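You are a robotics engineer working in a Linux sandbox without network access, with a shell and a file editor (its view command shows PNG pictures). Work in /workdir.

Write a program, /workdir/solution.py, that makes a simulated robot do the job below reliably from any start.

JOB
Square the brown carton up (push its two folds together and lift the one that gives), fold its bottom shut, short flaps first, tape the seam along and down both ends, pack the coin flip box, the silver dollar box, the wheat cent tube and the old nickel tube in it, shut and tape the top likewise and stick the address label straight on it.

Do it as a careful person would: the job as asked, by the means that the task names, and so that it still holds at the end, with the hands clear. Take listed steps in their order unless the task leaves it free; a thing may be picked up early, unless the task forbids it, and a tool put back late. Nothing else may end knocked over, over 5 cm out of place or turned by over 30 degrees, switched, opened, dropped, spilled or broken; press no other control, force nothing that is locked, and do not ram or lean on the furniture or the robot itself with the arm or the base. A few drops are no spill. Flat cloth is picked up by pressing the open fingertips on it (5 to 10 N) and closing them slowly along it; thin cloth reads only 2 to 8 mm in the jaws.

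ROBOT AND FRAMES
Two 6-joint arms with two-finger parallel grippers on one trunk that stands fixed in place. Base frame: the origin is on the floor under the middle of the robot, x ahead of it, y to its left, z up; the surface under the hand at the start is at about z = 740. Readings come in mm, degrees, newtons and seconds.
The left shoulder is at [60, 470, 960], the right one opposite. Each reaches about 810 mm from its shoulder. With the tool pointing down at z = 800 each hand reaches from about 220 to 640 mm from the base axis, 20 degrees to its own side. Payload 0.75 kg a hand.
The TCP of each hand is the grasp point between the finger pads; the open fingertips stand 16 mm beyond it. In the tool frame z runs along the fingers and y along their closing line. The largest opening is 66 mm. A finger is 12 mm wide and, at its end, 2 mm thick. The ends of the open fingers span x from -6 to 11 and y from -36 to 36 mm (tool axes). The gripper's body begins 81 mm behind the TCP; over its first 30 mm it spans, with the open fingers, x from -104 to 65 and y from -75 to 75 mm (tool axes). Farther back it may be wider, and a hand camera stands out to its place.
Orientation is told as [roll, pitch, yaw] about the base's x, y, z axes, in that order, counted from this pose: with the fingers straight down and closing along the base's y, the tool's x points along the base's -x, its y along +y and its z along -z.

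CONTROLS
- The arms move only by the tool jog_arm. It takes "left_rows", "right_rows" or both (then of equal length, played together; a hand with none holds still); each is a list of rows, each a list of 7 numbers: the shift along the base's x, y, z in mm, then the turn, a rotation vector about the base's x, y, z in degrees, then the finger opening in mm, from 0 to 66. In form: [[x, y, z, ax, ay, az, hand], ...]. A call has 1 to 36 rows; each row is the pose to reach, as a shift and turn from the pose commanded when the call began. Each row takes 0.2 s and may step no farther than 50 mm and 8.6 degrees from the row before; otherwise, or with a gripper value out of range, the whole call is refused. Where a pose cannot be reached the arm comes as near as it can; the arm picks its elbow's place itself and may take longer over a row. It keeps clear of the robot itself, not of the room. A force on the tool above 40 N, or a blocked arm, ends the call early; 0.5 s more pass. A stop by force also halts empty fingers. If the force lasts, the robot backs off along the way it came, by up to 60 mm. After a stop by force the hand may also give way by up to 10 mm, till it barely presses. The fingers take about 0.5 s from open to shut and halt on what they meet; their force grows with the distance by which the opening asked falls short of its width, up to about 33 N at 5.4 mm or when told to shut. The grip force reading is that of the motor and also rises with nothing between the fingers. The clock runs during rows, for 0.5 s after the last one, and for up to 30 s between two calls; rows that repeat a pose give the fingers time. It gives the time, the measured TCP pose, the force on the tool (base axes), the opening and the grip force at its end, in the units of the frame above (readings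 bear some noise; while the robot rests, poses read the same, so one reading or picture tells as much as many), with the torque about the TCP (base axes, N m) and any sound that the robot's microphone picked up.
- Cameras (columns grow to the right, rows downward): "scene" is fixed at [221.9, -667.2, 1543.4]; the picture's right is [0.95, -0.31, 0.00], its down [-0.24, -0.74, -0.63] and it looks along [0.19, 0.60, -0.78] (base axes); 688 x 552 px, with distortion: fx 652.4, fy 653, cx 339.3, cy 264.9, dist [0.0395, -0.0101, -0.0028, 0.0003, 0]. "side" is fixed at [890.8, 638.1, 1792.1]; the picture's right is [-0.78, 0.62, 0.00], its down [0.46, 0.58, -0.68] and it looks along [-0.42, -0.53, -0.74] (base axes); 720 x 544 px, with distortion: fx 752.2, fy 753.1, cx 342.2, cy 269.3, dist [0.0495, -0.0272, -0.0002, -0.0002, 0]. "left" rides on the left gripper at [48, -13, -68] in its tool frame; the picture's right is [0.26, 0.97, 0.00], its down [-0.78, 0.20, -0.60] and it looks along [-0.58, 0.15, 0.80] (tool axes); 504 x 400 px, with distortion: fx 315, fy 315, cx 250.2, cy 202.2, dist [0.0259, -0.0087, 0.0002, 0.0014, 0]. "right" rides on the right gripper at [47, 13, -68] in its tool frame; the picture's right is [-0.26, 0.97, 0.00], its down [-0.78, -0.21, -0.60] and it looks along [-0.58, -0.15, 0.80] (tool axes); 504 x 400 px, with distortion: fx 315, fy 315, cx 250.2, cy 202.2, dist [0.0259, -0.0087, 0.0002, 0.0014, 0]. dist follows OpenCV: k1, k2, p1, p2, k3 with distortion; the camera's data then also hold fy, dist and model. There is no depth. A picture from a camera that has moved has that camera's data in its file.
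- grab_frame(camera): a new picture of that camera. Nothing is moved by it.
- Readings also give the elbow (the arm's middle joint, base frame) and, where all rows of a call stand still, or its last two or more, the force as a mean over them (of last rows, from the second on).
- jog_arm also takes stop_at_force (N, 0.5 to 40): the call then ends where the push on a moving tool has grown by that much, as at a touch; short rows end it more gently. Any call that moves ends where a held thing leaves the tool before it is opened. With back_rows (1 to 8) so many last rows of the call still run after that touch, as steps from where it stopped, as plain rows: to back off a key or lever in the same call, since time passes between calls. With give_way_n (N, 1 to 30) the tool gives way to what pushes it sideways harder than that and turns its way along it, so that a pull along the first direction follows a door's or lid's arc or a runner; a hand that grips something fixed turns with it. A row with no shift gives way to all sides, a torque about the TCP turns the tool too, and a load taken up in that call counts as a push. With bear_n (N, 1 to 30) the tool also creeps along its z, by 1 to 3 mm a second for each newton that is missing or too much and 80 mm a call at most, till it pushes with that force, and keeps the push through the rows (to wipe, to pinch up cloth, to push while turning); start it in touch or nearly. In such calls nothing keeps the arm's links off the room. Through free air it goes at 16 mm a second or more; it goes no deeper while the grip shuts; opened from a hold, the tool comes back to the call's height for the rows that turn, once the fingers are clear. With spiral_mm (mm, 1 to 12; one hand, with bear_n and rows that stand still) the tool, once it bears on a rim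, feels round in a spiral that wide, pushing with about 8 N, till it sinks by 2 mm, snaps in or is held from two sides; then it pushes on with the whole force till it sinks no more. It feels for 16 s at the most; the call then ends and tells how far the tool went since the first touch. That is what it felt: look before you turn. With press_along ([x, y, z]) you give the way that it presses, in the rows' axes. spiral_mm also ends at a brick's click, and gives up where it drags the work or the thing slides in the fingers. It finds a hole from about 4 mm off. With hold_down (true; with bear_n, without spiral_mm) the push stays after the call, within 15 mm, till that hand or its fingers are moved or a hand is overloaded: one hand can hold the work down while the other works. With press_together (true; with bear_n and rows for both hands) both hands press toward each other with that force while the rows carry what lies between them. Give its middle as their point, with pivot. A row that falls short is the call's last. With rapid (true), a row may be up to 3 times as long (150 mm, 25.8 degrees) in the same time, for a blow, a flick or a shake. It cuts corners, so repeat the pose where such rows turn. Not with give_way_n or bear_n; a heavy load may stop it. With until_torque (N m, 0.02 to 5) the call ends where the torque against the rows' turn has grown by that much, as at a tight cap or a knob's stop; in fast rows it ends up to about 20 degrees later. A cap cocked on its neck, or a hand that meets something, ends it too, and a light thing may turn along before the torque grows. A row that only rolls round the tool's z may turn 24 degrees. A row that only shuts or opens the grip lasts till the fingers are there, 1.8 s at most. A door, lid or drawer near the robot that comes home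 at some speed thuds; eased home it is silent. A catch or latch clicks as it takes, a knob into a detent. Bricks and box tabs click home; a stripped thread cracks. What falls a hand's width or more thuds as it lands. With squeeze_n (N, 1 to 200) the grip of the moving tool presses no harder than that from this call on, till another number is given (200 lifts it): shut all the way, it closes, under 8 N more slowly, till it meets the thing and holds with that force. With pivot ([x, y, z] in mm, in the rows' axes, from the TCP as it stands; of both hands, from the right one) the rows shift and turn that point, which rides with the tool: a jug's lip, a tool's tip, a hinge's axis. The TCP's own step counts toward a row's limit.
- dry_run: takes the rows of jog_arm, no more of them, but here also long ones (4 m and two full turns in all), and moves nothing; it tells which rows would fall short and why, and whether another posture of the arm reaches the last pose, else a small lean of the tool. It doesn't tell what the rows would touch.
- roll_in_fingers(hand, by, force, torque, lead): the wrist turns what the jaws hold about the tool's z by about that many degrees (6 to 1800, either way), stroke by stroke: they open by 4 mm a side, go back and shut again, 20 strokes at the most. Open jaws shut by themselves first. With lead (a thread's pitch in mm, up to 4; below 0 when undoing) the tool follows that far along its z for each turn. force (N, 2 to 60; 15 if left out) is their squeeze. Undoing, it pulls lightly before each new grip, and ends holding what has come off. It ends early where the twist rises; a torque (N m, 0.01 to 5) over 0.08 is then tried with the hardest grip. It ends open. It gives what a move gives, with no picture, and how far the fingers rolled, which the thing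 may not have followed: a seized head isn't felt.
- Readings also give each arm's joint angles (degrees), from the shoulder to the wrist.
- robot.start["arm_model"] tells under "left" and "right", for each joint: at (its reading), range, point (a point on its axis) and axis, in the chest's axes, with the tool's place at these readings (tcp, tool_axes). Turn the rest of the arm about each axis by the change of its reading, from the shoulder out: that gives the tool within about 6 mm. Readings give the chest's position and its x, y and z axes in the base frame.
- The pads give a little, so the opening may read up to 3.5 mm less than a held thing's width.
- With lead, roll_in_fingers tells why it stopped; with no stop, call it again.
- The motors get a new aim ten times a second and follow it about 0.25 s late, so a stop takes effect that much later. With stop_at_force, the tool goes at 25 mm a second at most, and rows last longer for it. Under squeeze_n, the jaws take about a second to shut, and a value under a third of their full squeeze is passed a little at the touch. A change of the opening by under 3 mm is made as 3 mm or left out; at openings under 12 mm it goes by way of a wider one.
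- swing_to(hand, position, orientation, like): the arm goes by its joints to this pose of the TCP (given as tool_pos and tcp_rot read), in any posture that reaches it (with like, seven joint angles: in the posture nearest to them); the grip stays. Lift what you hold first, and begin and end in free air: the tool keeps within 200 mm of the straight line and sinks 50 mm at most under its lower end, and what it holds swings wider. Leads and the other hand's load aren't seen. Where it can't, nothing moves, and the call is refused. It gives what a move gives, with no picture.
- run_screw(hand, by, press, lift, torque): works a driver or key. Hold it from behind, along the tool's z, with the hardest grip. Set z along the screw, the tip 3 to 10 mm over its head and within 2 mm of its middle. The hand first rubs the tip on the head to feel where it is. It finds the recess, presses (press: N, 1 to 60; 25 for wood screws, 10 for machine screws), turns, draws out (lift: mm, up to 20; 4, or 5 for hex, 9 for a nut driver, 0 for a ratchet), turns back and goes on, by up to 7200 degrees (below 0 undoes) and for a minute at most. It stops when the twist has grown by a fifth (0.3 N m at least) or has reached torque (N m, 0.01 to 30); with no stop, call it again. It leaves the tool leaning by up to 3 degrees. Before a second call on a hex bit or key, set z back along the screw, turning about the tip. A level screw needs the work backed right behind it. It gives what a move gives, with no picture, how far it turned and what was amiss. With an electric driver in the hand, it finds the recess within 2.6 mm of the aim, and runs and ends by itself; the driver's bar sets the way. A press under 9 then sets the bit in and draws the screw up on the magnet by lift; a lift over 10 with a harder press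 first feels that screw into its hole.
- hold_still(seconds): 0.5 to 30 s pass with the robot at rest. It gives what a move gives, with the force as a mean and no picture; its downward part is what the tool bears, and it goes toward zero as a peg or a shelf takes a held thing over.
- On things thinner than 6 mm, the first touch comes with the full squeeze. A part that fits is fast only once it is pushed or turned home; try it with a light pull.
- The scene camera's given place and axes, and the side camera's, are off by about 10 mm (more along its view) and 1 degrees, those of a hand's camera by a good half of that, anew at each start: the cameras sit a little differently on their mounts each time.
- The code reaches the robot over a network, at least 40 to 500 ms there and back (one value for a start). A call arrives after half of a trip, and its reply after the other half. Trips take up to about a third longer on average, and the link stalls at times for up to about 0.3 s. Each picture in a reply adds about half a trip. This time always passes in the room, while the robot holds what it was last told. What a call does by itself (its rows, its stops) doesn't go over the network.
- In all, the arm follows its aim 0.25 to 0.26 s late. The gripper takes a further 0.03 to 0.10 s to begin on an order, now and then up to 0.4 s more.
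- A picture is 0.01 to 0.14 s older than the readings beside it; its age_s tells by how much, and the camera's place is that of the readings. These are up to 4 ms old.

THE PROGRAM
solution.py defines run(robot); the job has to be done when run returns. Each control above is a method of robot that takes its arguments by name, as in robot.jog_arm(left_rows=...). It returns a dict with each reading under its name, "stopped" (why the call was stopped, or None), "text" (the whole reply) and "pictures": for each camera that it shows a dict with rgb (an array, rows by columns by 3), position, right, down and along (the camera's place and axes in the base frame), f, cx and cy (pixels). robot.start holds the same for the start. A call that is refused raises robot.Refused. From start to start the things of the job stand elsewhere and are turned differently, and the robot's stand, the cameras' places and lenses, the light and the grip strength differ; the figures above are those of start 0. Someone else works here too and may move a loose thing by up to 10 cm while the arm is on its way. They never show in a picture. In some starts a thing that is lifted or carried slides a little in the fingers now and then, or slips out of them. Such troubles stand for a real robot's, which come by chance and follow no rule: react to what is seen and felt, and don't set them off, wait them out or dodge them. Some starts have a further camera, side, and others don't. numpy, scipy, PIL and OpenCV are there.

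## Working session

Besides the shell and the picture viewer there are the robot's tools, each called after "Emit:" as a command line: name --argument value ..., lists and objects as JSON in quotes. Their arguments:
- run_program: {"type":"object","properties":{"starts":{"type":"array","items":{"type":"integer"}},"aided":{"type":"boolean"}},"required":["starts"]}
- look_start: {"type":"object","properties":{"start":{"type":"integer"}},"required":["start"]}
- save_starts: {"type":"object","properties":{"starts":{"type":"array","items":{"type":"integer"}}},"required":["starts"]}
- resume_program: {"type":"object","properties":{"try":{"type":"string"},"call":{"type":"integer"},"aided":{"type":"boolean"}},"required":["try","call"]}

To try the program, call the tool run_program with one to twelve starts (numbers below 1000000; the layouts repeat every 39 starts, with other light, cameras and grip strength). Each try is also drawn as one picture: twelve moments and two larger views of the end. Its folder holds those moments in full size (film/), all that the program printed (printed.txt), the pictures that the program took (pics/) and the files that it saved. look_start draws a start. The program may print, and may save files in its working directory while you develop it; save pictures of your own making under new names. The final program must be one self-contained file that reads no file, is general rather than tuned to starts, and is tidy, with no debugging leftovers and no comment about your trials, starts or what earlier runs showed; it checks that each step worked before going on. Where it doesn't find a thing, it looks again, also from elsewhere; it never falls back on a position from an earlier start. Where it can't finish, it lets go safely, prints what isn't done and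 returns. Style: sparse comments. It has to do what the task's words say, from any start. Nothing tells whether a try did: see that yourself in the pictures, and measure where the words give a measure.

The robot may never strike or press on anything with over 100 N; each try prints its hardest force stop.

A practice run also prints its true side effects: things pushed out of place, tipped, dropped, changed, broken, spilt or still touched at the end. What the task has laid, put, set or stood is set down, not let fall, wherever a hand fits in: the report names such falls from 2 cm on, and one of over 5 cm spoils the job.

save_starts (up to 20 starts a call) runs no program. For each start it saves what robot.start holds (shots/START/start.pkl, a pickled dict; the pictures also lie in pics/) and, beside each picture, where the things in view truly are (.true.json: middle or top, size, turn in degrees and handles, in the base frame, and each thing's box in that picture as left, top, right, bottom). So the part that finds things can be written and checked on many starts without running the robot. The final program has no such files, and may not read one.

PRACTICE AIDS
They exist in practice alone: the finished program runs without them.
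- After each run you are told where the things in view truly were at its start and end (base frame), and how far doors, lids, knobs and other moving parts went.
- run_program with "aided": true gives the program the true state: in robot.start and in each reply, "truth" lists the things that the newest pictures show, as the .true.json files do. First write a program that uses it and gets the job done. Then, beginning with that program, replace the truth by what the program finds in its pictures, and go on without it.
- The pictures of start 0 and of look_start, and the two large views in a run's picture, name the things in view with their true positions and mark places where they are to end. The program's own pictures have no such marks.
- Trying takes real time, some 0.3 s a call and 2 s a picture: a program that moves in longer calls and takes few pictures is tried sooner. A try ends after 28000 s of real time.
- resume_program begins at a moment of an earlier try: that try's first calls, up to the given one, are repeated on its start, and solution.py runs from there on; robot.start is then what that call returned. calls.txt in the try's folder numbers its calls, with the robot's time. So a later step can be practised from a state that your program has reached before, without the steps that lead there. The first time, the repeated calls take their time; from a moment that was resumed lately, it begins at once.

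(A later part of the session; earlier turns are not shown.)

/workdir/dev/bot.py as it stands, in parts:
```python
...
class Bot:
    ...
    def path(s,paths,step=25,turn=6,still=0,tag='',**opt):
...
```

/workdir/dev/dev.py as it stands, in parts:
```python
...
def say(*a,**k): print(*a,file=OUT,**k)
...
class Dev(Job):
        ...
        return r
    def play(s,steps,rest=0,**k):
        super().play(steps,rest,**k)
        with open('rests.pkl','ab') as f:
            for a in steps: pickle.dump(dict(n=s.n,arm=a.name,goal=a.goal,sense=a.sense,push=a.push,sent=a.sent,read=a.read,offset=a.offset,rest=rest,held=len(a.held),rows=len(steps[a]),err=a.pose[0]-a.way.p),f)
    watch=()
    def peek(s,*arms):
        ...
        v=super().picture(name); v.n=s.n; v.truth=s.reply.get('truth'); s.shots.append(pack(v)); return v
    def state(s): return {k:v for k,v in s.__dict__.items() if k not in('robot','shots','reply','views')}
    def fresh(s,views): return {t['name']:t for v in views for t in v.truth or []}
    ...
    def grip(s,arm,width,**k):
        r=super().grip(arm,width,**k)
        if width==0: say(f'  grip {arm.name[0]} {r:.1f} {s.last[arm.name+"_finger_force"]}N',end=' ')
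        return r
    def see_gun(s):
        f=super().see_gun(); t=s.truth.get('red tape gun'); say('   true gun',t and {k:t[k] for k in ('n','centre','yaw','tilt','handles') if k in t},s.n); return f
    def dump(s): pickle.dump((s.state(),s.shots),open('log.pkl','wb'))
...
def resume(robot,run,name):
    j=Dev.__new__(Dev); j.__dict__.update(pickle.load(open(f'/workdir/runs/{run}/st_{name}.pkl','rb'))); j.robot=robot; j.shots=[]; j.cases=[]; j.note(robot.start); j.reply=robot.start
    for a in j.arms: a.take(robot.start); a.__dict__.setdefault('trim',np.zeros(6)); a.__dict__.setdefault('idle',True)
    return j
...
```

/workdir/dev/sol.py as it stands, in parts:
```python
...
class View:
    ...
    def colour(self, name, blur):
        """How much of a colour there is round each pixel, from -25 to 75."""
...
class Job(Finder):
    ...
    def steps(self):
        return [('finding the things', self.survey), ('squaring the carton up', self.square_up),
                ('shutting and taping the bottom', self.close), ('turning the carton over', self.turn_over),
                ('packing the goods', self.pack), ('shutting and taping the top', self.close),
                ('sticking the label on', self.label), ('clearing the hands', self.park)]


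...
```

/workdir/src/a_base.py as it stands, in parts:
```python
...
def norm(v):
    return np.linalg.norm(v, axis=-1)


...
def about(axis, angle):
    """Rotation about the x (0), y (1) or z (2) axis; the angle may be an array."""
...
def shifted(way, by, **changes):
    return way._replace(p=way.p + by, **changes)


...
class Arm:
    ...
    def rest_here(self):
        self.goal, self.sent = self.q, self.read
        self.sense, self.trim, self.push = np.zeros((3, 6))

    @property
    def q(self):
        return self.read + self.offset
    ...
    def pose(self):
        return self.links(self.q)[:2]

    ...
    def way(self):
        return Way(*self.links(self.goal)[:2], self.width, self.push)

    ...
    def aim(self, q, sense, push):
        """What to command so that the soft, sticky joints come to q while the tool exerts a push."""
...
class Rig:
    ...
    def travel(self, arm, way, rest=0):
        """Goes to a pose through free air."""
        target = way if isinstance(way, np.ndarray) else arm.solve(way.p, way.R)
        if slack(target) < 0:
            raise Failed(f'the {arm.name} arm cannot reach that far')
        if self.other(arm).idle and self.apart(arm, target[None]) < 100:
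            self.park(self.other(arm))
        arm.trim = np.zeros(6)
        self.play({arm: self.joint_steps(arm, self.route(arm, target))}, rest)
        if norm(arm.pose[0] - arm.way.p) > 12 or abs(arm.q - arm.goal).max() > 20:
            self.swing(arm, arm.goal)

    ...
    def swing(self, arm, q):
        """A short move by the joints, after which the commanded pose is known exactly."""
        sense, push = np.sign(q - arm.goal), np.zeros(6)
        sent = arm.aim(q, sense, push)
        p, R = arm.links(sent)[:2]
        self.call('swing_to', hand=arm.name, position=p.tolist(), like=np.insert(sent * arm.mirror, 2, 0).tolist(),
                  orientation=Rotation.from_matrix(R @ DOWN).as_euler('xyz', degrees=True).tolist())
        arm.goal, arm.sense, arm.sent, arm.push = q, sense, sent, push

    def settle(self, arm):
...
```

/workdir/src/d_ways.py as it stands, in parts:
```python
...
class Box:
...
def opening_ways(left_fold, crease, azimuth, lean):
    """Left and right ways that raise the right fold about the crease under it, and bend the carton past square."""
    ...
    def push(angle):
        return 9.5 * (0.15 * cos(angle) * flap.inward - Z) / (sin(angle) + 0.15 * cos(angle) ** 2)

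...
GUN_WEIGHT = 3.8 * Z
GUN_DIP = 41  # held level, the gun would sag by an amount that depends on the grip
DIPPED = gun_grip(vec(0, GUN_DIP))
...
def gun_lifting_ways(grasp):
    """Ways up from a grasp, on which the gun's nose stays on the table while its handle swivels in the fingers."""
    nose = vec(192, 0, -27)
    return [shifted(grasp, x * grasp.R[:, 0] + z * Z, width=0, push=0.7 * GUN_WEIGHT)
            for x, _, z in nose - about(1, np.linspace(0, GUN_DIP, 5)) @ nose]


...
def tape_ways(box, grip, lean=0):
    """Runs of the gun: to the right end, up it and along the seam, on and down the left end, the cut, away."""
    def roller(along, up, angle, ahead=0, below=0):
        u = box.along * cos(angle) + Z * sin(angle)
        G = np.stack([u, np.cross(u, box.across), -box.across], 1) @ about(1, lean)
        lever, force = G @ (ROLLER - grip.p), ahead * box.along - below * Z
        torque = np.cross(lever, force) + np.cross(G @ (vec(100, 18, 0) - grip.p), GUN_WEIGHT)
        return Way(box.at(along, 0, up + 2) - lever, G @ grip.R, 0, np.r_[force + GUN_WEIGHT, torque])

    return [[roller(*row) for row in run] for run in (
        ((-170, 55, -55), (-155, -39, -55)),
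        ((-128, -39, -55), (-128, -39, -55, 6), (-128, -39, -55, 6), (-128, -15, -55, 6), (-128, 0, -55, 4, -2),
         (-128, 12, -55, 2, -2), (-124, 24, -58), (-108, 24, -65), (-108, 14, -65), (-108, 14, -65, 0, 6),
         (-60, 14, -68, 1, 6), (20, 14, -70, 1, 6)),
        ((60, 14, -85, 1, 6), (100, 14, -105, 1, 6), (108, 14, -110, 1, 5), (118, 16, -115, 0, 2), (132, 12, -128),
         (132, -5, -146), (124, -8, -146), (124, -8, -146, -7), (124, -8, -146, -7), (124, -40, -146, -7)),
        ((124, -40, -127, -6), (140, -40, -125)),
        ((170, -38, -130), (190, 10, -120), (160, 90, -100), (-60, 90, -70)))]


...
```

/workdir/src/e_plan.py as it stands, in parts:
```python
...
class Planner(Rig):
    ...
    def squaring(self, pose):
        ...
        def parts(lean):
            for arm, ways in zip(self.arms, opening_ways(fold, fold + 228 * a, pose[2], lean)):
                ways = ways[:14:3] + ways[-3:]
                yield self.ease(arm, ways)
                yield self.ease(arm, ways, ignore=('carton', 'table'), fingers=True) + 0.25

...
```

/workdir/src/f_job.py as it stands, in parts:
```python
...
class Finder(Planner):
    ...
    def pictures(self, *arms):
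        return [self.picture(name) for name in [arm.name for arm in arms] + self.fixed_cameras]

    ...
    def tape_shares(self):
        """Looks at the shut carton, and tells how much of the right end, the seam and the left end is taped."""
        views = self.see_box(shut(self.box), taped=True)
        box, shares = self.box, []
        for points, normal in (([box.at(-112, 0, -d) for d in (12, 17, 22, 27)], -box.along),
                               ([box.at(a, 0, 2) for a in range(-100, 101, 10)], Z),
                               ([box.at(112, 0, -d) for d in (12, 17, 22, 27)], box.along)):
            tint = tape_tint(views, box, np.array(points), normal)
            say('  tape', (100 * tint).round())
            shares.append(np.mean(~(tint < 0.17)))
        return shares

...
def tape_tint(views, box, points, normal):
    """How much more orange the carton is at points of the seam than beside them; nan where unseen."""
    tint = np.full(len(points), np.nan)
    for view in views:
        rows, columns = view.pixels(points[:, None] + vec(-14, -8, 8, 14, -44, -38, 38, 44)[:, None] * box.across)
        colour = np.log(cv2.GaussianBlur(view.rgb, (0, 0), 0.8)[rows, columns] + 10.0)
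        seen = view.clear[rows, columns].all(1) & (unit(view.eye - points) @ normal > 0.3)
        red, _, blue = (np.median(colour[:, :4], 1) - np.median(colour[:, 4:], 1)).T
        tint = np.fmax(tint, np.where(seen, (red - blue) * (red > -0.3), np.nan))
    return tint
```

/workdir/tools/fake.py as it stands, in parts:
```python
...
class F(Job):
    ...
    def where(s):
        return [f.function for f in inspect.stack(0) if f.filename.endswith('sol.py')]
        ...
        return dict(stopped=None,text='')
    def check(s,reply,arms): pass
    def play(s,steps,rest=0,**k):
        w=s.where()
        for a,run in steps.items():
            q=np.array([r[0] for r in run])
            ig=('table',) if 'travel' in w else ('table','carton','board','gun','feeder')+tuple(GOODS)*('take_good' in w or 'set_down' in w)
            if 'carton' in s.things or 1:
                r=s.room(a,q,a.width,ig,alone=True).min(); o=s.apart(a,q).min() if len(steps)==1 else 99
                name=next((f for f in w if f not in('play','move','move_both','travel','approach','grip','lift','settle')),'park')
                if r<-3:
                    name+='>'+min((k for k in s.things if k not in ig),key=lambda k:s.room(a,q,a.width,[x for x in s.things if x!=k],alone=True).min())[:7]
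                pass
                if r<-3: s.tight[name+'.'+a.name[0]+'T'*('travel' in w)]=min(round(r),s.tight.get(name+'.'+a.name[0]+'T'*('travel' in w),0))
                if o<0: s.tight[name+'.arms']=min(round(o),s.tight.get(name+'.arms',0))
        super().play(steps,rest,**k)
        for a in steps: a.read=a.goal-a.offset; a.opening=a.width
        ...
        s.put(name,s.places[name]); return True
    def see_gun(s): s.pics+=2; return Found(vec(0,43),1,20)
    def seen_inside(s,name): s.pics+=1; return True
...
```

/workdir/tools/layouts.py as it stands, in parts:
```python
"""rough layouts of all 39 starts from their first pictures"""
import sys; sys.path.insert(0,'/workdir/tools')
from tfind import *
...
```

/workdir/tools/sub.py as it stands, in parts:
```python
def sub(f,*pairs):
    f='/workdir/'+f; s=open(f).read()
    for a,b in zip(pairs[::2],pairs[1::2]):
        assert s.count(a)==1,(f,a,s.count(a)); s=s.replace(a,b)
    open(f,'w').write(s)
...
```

```bash
cd /workdir && cat > /tmp/e3.py <<'E'
import sys; sys.path.insert(0,'/workdir/tools')
from sub import *
A='src/a_base.py'
sub(A,'''        self.goal, self.sent = self.q, self.read
        self.sense, self.trim, self.push = np.zeros((3, 6))
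''','''        self.sense, self.trim, self.push = np.zeros((3, 6))
        self.goal, self.sent = self.q, self.aim(self.q, self.sense, self.push)
        self.in_step = False  # whether the commanded pose is known exactly
''',
"        if norm(arm.pose[0] - arm.way.p) > 12 or abs(arm.q - arm.goal).max() > 20:\n",
"        if not arm.in_step or norm(arm.pose[0] - arm.way.p) > 9 or abs(arm.q - arm.goal).max() > 20:\n",
"        arm.goal, arm.sense, arm.sent, arm.push = q, sense, sent, push\n","        arm.goal, arm.sense, arm.sent, arm.push, arm.in_step = q, sense, sent, push, True\n")
D='src/d_ways.py'
sub(D,"(132, -5, -146), (124, -8, -146), (124, -8, -146, -7), (124, -8, -146, -7), (124, -40, -146, -7)),\n        ((124, -40, -127, -6), (140, -40, -125)),",
"(132, -5, -146), (122, -8, -146), (115, -8, -146, -4.5), (115, -8, -146, -4.5), (115, -42, -146, -4.5)),\n        ((117, -42, -127, -4.5), (140, -40, -125)),",
"GUN_DIP = 41  # held level, the gun would sag by an amount that depends on the grip","GUN_DIP = 46  # held level, the gun would sag by an amount that depends on the grip",
"np.linspace(0, GUN_DIP, 5)","np.linspace(0, GUN_DIP - 3, 5)")
F='src/f_job.py'
sub(F,'''        red, _, blue = (np.median(colour[:, :4], 1) - np.median(colour[:, 4:], 1)).T
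        tint = np.fmax(tint, np.where(seen, (red - blue) * (red > -0.3), np.nan))
''','''        change = np.median(colour[:, :4], 1) - np.median(colour[:, 4:], 1)
        tint = np.fmax(tint, np.where(seen & (change[:, 0] > -0.3), norm(change), np.nan))
''',"How much more orange the carton is at points of the seam than beside them; nan where unseen.","How much the carton's colour at points of the seam differs from that beside them; nan where unseen.",
"~(tint < 0.17)","~(tint < 0.12)")
E='src/e_plan.py'
sub(E,'''            for arm, ways in zip(self.arms, opening_ways(fold, fold + 228 * a, pose[2], lean)):
                ways = ways[:14:3] + ways[-3:]
''','''            for arm, ways in zip(self.arms, opening_ways(fold, fold + 228 * a, pose[2], lean)):
                ways = [shifted(ways[0], (6 - 8 * arm.side) * a)] + ways[3:14:3] + ways[-3:]
''')
sub('dev/dev.py','''    def play(s,steps,rest=0,**k):
        super().play(steps,rest,**k)
        with open('rests.pkl','ab') as f:
            for a in steps: pickle.dump(dict(n=s.n,arm=a.name,goal=a.goal,sense=a.sense,push=a.push,sent=a.sent,read=a.read,offset=a.offset,rest=rest,held=len(a.held),rows=len(steps[a]),err=a.pose[0]-a.way.p),f)
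''','''    def check(s,reply,arms):
        with open('rests.pkl','ab') as f:
            for a in arms: pickle.dump(dict(n=s.n,arm=a.name,goal=a.goal,sense=a.sense,push=a.push,sent=a.sent,read=a.read,offset=a.offset,held=len(a.held),rows=reply.get('heard'),err=a.pose[0]-a.way.p),f)
        super().check(reply,arms)
    def move(s,arm,*ways,**k):
        super().move(arm,*ways,**k)
        if k.get('turn')==3 and len(arm.held) and ways[-1].push[:2].any() and len(ways)<12: s.pictures(s.left); say('  at left wall err',(arm.pose[0]-arm.way.p)@about(2,s.box.azimuth),s.n)
''',"        if width==0: say(f'  grip {arm.name[0]} {r:.1f} {s.last[arm.name+\"_finger_force\"]}N',end=' ')","        if width==0 and r>6: say(f'  grip {arm.name[0]} {r:.1f} {s.last[arm.name+\"_finger_force\"]}N',end=' ')",
"say('   true gun',t and {k:t[k] for k in ('n','centre','yaw','tilt','handles') if k in t},s.n)","say('   true gun tilt',t and (t['tilt'],s.n-t['n']))",
"a.__dict__.setdefault('idle',True)","a.__dict__.setdefault('idle',True); a.__dict__.setdefault('in_step',True)",
"if k not in('robot','shots','reply','views')}","if k not in('robot','shots','reply','views') and not callable(v)}")
E
python3 /tmp/e3.py; sed -i "s/ig=('table',) if 'travel' in w else ('table','carton','board','gun','feeder')+/ig=('table',) if 'travel' in w else ('table','carton','board')+('gun','feeder')*('open_sheet' not in w)+/; s/Found(vec(0,43),1,20)/Found(vec(-6,50),1,20)/" tools/fake.py; sh tools/full.sh; (python3 tools/fake.py 2 11 38 & python3 tools/fake.py 1 12 27; wait) 2>&1 | cut -c1-300
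```

```text
2247 lines
1 ok 966 [ 443. -186.  127.] 0 {'view_from>carton.lT': -36}
12 FAILED shutting and taping the bottom: the right arm cannot reach that far 245 [ 443. -171.  127.] 0 {'view_from>carton.lT': -31}   TROUBLE present_gun the right arm cannot follow that line @present_gun:2013/take_gun:1962   TROUBLE present_gun the right arm cannot reach that far @present_gun:2012
27 ok 917 [ 428. -156.  127.] 0 {'view_from>carton.lT': -38}
2 ok 892 [ 443. -186.  127.] 0 {'open_sheet>gun.r': -16, 'open_sheet>wheat c.l': -11, 'view_from>carton.lT': -39}
11 ok 893 [ 428. -126.  132.] 0 {'view_from>carton.lT': -15}
38 ok 917 [ 428. -141.  127.] 0 {}
```

```bash
cd /workdir; ls; wc -l src/*; cat src/a_base.py
```

```text
dev
pics
runs
shots
solution.py
src
start0
tools
v
   453 src/a_base.py
   198 src/b_see.py
   252 src/c_fit.py
   284 src/d_ways.py
   210 src/e_plan.py
   267 src/f_job.py
   570 src/g_job.py
  2234 total
"""Makes up the carton, packs it, tapes it shut and labels it. Units: mm, degrees, newtons."""
from collections import namedtuple
from contextlib import suppress

import cv2
import numpy as np
from scipy.spatial.transform import Rotation

TABLE = 740.0
DEG = np.pi / 180
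X, Y, Z = np.eye(3)
NONE = np.zeros(3)


class Failed(Exception):
    """A step did not come off."""


class Slipped(Failed):
    """What a hand held has left it."""


# ---------------------------------------------------------------- geometry

def vec(*values):
    return np.array(values, float)


def norm(v):
    return np.linalg.norm(v, axis=-1)


def unit(v):
    return v / norm(v)[..., None]


def sin(a):
    return np.sin(a * DEG)


def cos(a):
    return np.cos(a * DEG)


def wrap(a, period=360):
    return (a + period / 2) % period - period / 2


def heading(azimuth):
    return vec(cos(azimuth), sin(azimuth), 0)


def azimuth_of(v):
    return np.arctan2(v[1], v[0]) / DEG


def level(p, z=0.0):
    return vec(p[0], p[1], z)


def about(axis, angle):
    """Rotation about the x (0), y (1) or z (2) axis; the angle may be an array."""
    i, j = (axis + 1) % 3, (axis + 2) % 3
    R = np.zeros(np.shape(angle) + (3, 3))
    R[..., axis, axis] = 1
    R[..., i, i] = R[..., j, j] = cos(angle)
    R[..., j, i] = sin(angle)
    R[..., i, j] = -sin(angle)
    return R


def turned(v):
    return Rotation.from_rotvec(v, degrees=True).as_matrix()


def turn_of(R):
    return Rotation.from_matrix(R).as_rotvec(degrees=True)


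def pointing(z, y):
    """Tool axes with the fingers along z, closing along y."""
    z = unit(z)
    y = unit(y - z * (z @ y))
    return np.stack([np.cross(y, z), y, z], 1)


def leaning(azimuth, tilt, spin=0):
    """Tool axes with the fingers tilted from straight down toward an azimuth."""
    return about(2, azimuth) @ about(1, 180 - tilt) @ about(2, spin)


Block = namedtuple('Block', 'centre axes half')


def block(foot, azimuth, size):
    """An upright cuboid, given by the middle of its underside."""
    return Block(foot + size[2] / 2 * Z, about(2, azimuth), vec(*size) / 2)


# ---------------------------------------------------------------- arms

DOWN = leaning(0, 0)
OPEN = 66.0
TIP = vec(-5, 0, 16)
RANGES = np.array([(-175, 175), (-104, 70), (20, 178), (-175, 175), (6, 126), (-175, 175)], float)
UPPER_ARM, FOREARM, HAND = vec(60, 0, 300), 300.0, 200.0
SAG = vec(.13, .13, .1, .65, .42, 1.8)  # degrees for each N m of the arm's own weight
GIVE = vec(.76, .21, .21, .9, .43, 2)  # degrees for each N m that the tool is to exert
STICTION = vec(.07, .14, .1, .12, .14, .18)
PARKED = {'left': vec(-8, -9, 89, -3, 85, 70), 'right': vec(-17, -27, 116, 13, 70, -110)}
FINGER_BALLS = 10
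NOTHING = np.zeros((0, 4))

# A pose of the tool with its opening and the force (or force and torque) that it is to exert.
Way = namedtuple('Way', 'p R width push', defaults=(None, NONE))


def touch(point, R, width=0, push=NONE, tip=TIP):
    return Way(point - R @ tip, R, width, push)


def shifted(way, by, **changes):
    return way._replace(p=way.p + by, **changes)


def wrench(push):
    return np.r_[push, np.zeros(6 - len(push))]


def slack(q):
    """Degrees left to the nearest joint limit or singular posture."""
    if q is None:
        return -99.0
    return min((q - RANGES[:, 0]).min(), (RANGES[:, 1] - q).min())


class Arm:
    def __init__(self, name, side, reply):
        self.name, self.side = name, side
        self.shoulder = vec(60, 470 * side, 960)
        self.mirror = vec(-side, 1, 1, -side, 1, -side)
        self.offset = np.zeros(6)  # true less read joint angles
        self.held, self.grasped = NOTHING, 0  # balls round what is carried, in tool axes, and its width
        self.width = OPEN
        self.idle = True  # free to make room for the other arm
        self.take(reply)
        self.rest_here()

    def take(self, reply):
        self.opening = reply[self.name + '_width']
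        self.read_pose = (vec(*reply[self.name + '_tool_pos']),
                          Rotation.from_euler('xyz', reply[self.name + '_tcp_rot'], degrees=True).as_matrix() @ DOWN)
        q = np.delete(reply[self.name + '_joint angles'], 2) * self.mirror
        finer = self.solve(*self.read_pose)
        self.read = finer if finer is not None and abs(finer - q).max() < 0.4 else q

    def rest_here(self):
        self.sense, self.trim, self.push = np.zeros((3, 6))
        self.goal, self.sent = self.q, self.aim(self.q, self.sense, self.push)
        self.in_step = False  # whether the commanded pose is known exactly

    @property
    def q(self):
        return self.read + self.offset

    @property
    def pose(self):
        return self.links(self.q)[:2]

    @property
    def way(self):
        return Way(*self.links(self.goal)[:2], self.width, self.push)

    @property
    def tip(self):
        p, R = self.pose
        return p + R @ TIP

    def links(self, q):
        """Tool point, tool axes, elbow, wrist and joint axes for one or many postures."""
        R, axes = np.eye(3), []
        for joint, axis in enumerate((2, 1, 1, 2, 1, 2)):
            R = R @ about(axis, q[..., joint])
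            axes.append(R[..., axis])
            if joint == 1:
                elbow = self.shoulder + R @ UPPER_ARM
        wrist = elbow + FOREARM * axes[3]
        return wrist + HAND * axes[5], R, elbow, wrist, np.array(axes)

    def solve(self, p, R):
        w = p - HAND * R[:, 2] - self.shoulder
        upper, crank = norm(UPPER_ARM), np.arctan2(UPPER_ARM[0], UPPER_ARM[2]) / DEG
        c = (w @ w - upper ** 2 - FOREARM ** 2) / (2 * upper * FOREARM)
        if abs(c) > 1:
            return None
        elbow = np.arccos(c) / DEG
        rise = (np.arctan2(norm(w[:2]), w[2]) - np.arctan2(FOREARM * sin(elbow), upper + FOREARM * c)) / DEG
        M = (about(2, azimuth_of(w)) @ about(1, rise + elbow)).T @ R
        return vec(azimuth_of(w), rise - crank, elbow + crank, azimuth_of(M[:, 2]),
                   np.arccos(np.clip(M[2, 2], -1, 1)) / DEG, azimuth_of(vec(-M[2, 0], M[2, 1])))

    def weight(self, q):
        """Torques of the arm's own weight on its joints."""
        _, R, elbow, wrist, axes = self.links(q)
        pivots = np.array([self.shoulder] * 2 + [elbow] + [wrist] * 3)
        masses = ((1, .8, self.shoulder + .68 * (elbow - self.shoulder)), (2, .8, elbow + .35 * (wrist - elbow)),
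                  (3, .12, elbow + .85 * (wrist - elbow)), (4, .3, wrist + 40 * R[:, 2]),
                  (5, .75, wrist + R @ vec(-12, 0, 100)))
        return sum((np.arange(6) <= joint) * (np.cross(at - pivots, -9.81e-3 * kg * Z) * axes).sum(1)
                   for joint, kg, at in masses)

    def aim(self, q, sense, push):
        """What to command so that the soft, sticky joints come to q while the tool exerts a push."""
        p, _, elbow, wrist, axes = self.links(q)
        exerted = (np.cross(axes, p - np.array([self.shoulder] * 2 + [elbow] + [wrist] * 3)) @ push[:3]
                   + axes @ push[3:]) / 1000
        weight = self.weight(q)
        friction = STICTION + .07 * abs(weight) * vec(0, 1, 1, 0, 0, 0)
        return q + self.trim - self.offset - SAG * weight + GIVE * exerted + sense * friction

    def balls(self, q, width, loaded=True):
        """Centres and radii of balls that cover the fingers, the hand, its load and the arm."""
        fingers = [(x, s * (width / 2 + y), z, r) for s in (-1, 1) for x, y, z, r in
                   ((1, 1, 10, 7), (2, 3, -5, 11), (1, 6, -25, 18), (-14, 10, -52, 18), (16, 10, -52, 18))]
        body = [(0, s * (width / 2 + 14), -74, 22) for s in (-1, 1)]
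        body += [(x, y, -97, 21) for x in (-10, 10) for y in (-60, -30, 0, 30, 60)]
        body += [(-13, 0, -125, 32), (-86, -6, -125, 30), (-86, 6, -125, 30), (-55, 0, -132, 22),
                 (53, -13 * self.side, -92, 16), (0, 0, -160, 36), (0, 0, -200, 38)]
        local = np.vstack([fingers, body, self.held[:None if loaded else 0]])
        p, R, elbow, wrist, _ = self.links(q)
        along = vec(0, .2, .4, .6, .8)[:, None]
        centres = [p[..., None, :] + local[:, :3] @ np.swapaxes(R, -1, -2),
                   elbow[..., None, :] + along * (wrist - elbow)[..., None, :],
                   self.shoulder + (along + .1) * (elbow - self.shoulder)[..., None, :]]
        return np.concatenate(centres, -2), np.r_[local[:, 3], 52, 46, 40, 36, 38, [44] * 5]


class Rig:
    """Both arms, and the blocks that they have to keep clear of."""

    def __init__(self, robot):
        self.robot = robot
        self.left, self.right = Arm('left', 1, robot.start), Arm('right', -1, robot.start)
        self.arms = (self.left, self.right)
        self.heard = ''
        self.chance = np.random.default_rng(0)
        self.things = {'table': [block(vec(600, 0, TABLE - 200), 0, (1200, 2400, 200))],
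                       'room': [block(vec(-50, 0, 635), 0, (450, 1300, 200)),
                                block(vec(400, -1000, 600), 0, (1600, 360, 1200))]}

    def call(self, control, **arguments):
        try:
            reply = getattr(self.robot, control)(**arguments)
        except self.robot.Refused as refusal:
            raise Failed(f'{control} was refused: {refusal}')
        if 'left_tool_pos' in reply:
            for arm in self.arms:
                arm.take(reply)
        self.heard += reply.get('heard') or ''
        return reply

    def other(self, arm):
        return self.right if arm is self.left else self.left

    def gaps(self, points, ignore=()):
        """Signed distance from each point to the nearest thing."""
        centre, axes, half = map(np.array, zip(*[b for name, blocks in self.things.items() if name not in ignore
                                                 for b in blocks]))
        local = (points @ np.hstack(axes)).reshape(points.shape[:-1] + (-1, 3)) - (centre[:, None] @ axes)[:, 0]
        d = abs(local) - half
        return (norm(np.maximum(d, 0)) + np.minimum(d.max(-1), 0)).min(-1)

    def room(self, arm, postures, width, ignore=(), fingers=True, alone=False):
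        """Least distance from the arm to anything else, for each posture."""
        centres, radii = arm.balls(postures, width)
        free = (self.gaps(centres, ignore) - radii)[:, 0 if fingers else FINGER_BALLS:-5].min(1)
        return free if alone else np.minimum(free, self.apart(arm, postures) - 20)

    def apart(self, arm, postures):
        """Least distance to the other arm, for each posture."""
        other = self.other(arm)
        (centres, radii), (theirs, sizes) = arm.balls(postures, arm.width), other.balls(other.goal, other.width)
        return (norm(centres[..., None, :] - theirs) - sizes - radii[:, None]).min((1, 2))

    def ease(self, arm, ways, ignore=('carton',), fingers=False, held=NOTHING):
        """How comfortably a run of poses can be taken: 1 with room to spare, under 0 not at all."""
        postures = [arm.solve(w.p, w.R) for w in ways]
        least = min(slack(q) for q in postures)
        if least < 0:
            return max(least / 20, -1)
        postures = np.array(postures)
        if any(abs(a - b).max() > 100 + norm(turn_of(v.R @ w.R.T)) for a, b, v, w in zip(postures, postures[1:], ways, ways[1:])):
            return -1.0
        kept, arm.held = arm.held, held
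        room = self.room(arm, postures, max(w.width or 0 for w in ways), ignore, fingers, alone=True).min()
        arm.held = kept
        return min(1, least / 10, (postures[:, 2].min() - 22) / 25, room / 20)

    def route(self, arm, target):
        """Postures to pass through on a free way to the target."""
        ends = np.array([arm.goal, target])
        at_ends = self.room(arm, ends, arm.width) - 2

        def spare(stops):
            legs = zip([arm.goal] + stops, stops + [target])
            q = np.vstack([np.linspace(a, b, int(abs(a - b)[:3].max() / 2 + abs(a - b)[3:].max() / 6) + 2)
                           for a, b in legs])
            gone = np.r_[0, np.cumsum(norm(np.diff(arm.links(q)[0], axis=0)))]
            wanted = np.minimum(25, np.minimum(at_ends[0] + gone / 4, at_ends[1] + (gone[-1] - gone) / 4))
            return (self.room(arm, q, arm.width) - wanted).min()

        def raised(q, by):
            p, R = arm.links(q)[:2]
            return arm.solve(p + by * Z, R)

        tries = [[]] + [[raised(ends.mean(0), by)] for by in (60, 130)]
        tries += [[raised(arm.goal, a), raised(target, b)] for a in (50, 120) for b in (50, 120)]
        best, most = [], -np.inf
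        for n in range(700):
            if n < len(tries):
                stops = tries[n]
            else:
                base = best if len(best) == 2 and n % 2 else np.linspace(*ends, 4)[1:3] - vec(0, 20, 0, 0, 0, 0)
                spread = vec(12, 12, 15, 30, 20, 40) * self.chance.uniform(0.2, 1.3)
                stops = [q + spread * self.chance.normal(size=6) for q in base]
            if all(slack(q) > 0 for q in stops):
                margin = spare(stops)
                if margin > most:
                    best, most = stops, margin
                if margin >= 0:
                    break
        if most < -15:
            raise Failed(f'no free way for the {arm.name} arm')
        return best + [target]

    def travel(self, arm, way, rest=0):
        """Goes to a pose through free air."""
        target = way if isinstance(way, np.ndarray) else arm.solve(way.p, way.R)
        if slack(target) < 0:
            raise Failed(f'the {arm.name} arm cannot reach that far')
        if self.other(arm).idle and self.apart(arm, target[None]) < 100:
            self.park(self.other(arm))
        arm.trim = np.zeros(6)
        self.play({arm: self.joint_steps(arm, self.route(arm, target))}, rest)
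        if not arm.in_step or norm(arm.pose[0] - arm.way.p) > 9 or abs(arm.q - arm.goal).max() > 20:
            self.swing(arm, arm.goal)

    def park(self, *arms):
        for arm in arms or self.arms:
            if abs(arm.goal - PARKED[arm.name]).max() > 1:
                self.travel(arm, PARKED[arm.name], rest=2)
            arm.idle = True

    def joint_steps(self, arm, stops):
        steps = []
        for a, b in zip([arm.goal] + stops, stops):
            p, R = arm.links(np.linspace(a, b, 21))[:2]
            turn = norm(turn_of(R[1:] @ np.swapaxes(R[:-1], 1, 2))).max()
            n = int(max(abs(a - b).max() / 8, 20 * turn / 7, 20 * norm(np.diff(p, axis=0)).max() / 35)) + 1
            steps += [(q, arm.width, np.zeros(6)) for q in np.linspace(a, b, n + 1)[1:]]
        return steps

    def move(self, arm, *ways, **options):
        self.move_both({arm: ways}, **options)

    def move_both(self, runs, step=25, turn=6, rest=1, **options):
        """Goes in straight lines from pose to pose, the arms in step with each other."""
        steps = {arm: [] for arm in runs}
        at = {arm: arm.way for arm in runs}
        for ways in zip(*runs.values()):
            to = {arm: Way(w.p, w.R, at[arm].width if w.width is None else w.width, wrench(w.push))
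                  for arm, w in zip(runs, ways)}
            n = int(max(max(norm(b.p - a.p) / step, norm(turn_of(b.R @ a.R.T)) / turn, norm((b.push - a.push)[:3]) / 3)
                        for a, b in zip(at.values(), to.values())) + 0.999) or 1
            for arm in runs:
                a, b = at[arm], to[arm]
                for k in np.arange(1, n + 1) / n:
                    q = arm.solve(a.p + k * (b.p - a.p), turned(k * turn_of(b.R @ a.R.T)) @ a.R)
                    if slack(q) < -3 or abs(q - (steps[arm][-1][0] if steps[arm] else arm.goal)).max() > 90:
                        raise Failed(f'the {arm.name} arm cannot follow that line')
                    steps[arm].append((q, b.width, a.push + k * (b.push - a.push)))
            at = to
        self.play(steps, rest, **options)

    def grip(self, arm, width, **options):
        self.move(arm, arm.way._replace(width=width), rest=2, **options)
        return arm.opening

    def play(self, steps, rest=0, **options):
        """Sends rows of (posture, opening, push), split so that none is too long."""
        count = max(map(len, steps.values())) + rest
        last = {arm: (arm.goal, arm.sense, arm.sent) for arm in steps}
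        rows = []
        for i in range(count):
            row, parts = {}, 1
            for arm, run in steps.items():
                q, width, push = run[min(i, len(run) - 1)]
                sense = np.clip(last[arm][1] + (q - last[arm][0]) / 0.15, -1, 1)
                row[arm] = (q, sense, arm.aim(q, sense, push), width, push)
                p, R = arm.links(np.array([last[arm][2], row[arm][2]]))[:2]
                parts = max(parts, int(max(norm(p[1] - p[0]) / 45, norm(turn_of(R[1] @ R[0].T)) / 8)) + 1)
            for k in np.arange(1, parts + 1) / parts:
                rows.append({arm: (*r[:2], last[arm][2] + k * (r[2] - last[arm][2]), *r[3:]) for arm, r in row.items()})
            last = row
        for first in range(0, len(rows), 36):
            batch = rows[first:first + 36]
            arguments = {}
            for arm in steps:
                p, R = arm.links(np.array([arm.sent] + [row[arm][2] for row in batch]))[:2]
                widths = [row[arm][3] for row in batch]
                arguments[arm.name + '_rows'] = np.c_[p[1:] - p[0], turn_of(R[1:] @ R[0].T), widths].tolist()
            reply = self.call('jog_arm', **arguments, **options)
            for arm in steps:
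                arm.goal, arm.sense, arm.sent, arm.width, arm.push = batch[-1][arm]
                arm.idle = False
            self.check(reply, list(steps))

    def check(self, reply, arms):
        """Raises if a move was stopped or fell short, or if a hand has lost its load."""
        stopped = reply['stopped'] or ''
        short = 'out of reach' in reply['text'] and any(norm(arm.pose[0] - arm.way.p) > 15 for arm in arms)
        emptied = [arm for arm in arms if len(arm.held) and (arm.opening < arm.grasped / 2 - 2
                                                              or 'left the tool' in stopped and arm.name in stopped)]
        for arm in arms if stopped or short else ():
            arm.rest_here()
            if arm.opening > arm.width + 5 and not len(arm.held):
                arm.width = arm.opening
        for arm in emptied:
            arm.held = NOTHING
        if emptied:
            raise Slipped('the load has slipped out of the fingers')
        if stopped or short:
            raise Failed(stopped or 'the arm fell short of its way')

    def swing(self, arm, q):
        """A short move by the joints, after which the commanded pose is known exactly."""
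        sense, push = np.sign(q - arm.goal), np.zeros(6)
        sent = arm.aim(q, sense, push)
        p, R = arm.links(sent)[:2]
        self.call('swing_to', hand=arm.name, position=p.tolist(), like=np.insert(sent * arm.mirror, 2, 0).tolist(),
                  orientation=Rotation.from_matrix(R @ DOWN).as_euler('xyz', degrees=True).tolist())
        arm.goal, arm.sense, arm.sent, arm.push, arm.in_step = q, sense, sent, push, True

    def settle(self, arm):
        """Takes out what is left between the wanted and the measured pose."""
        for _ in range(3):
            p, R = arm.pose
            if norm(p - arm.way.p) < 2.5 and norm(turn_of(R @ arm.way.R.T)) < 1.5:
                return
            short = arm.goal - arm.q
            arm.trim = np.clip(arm.trim + 0.7 * short, -2, 2)
            arm.sense = np.clip(arm.sense + short / 0.3, -1, 1)
            self.play({arm: [(arm.goal, arm.width, arm.push)]}, rest=1)
```

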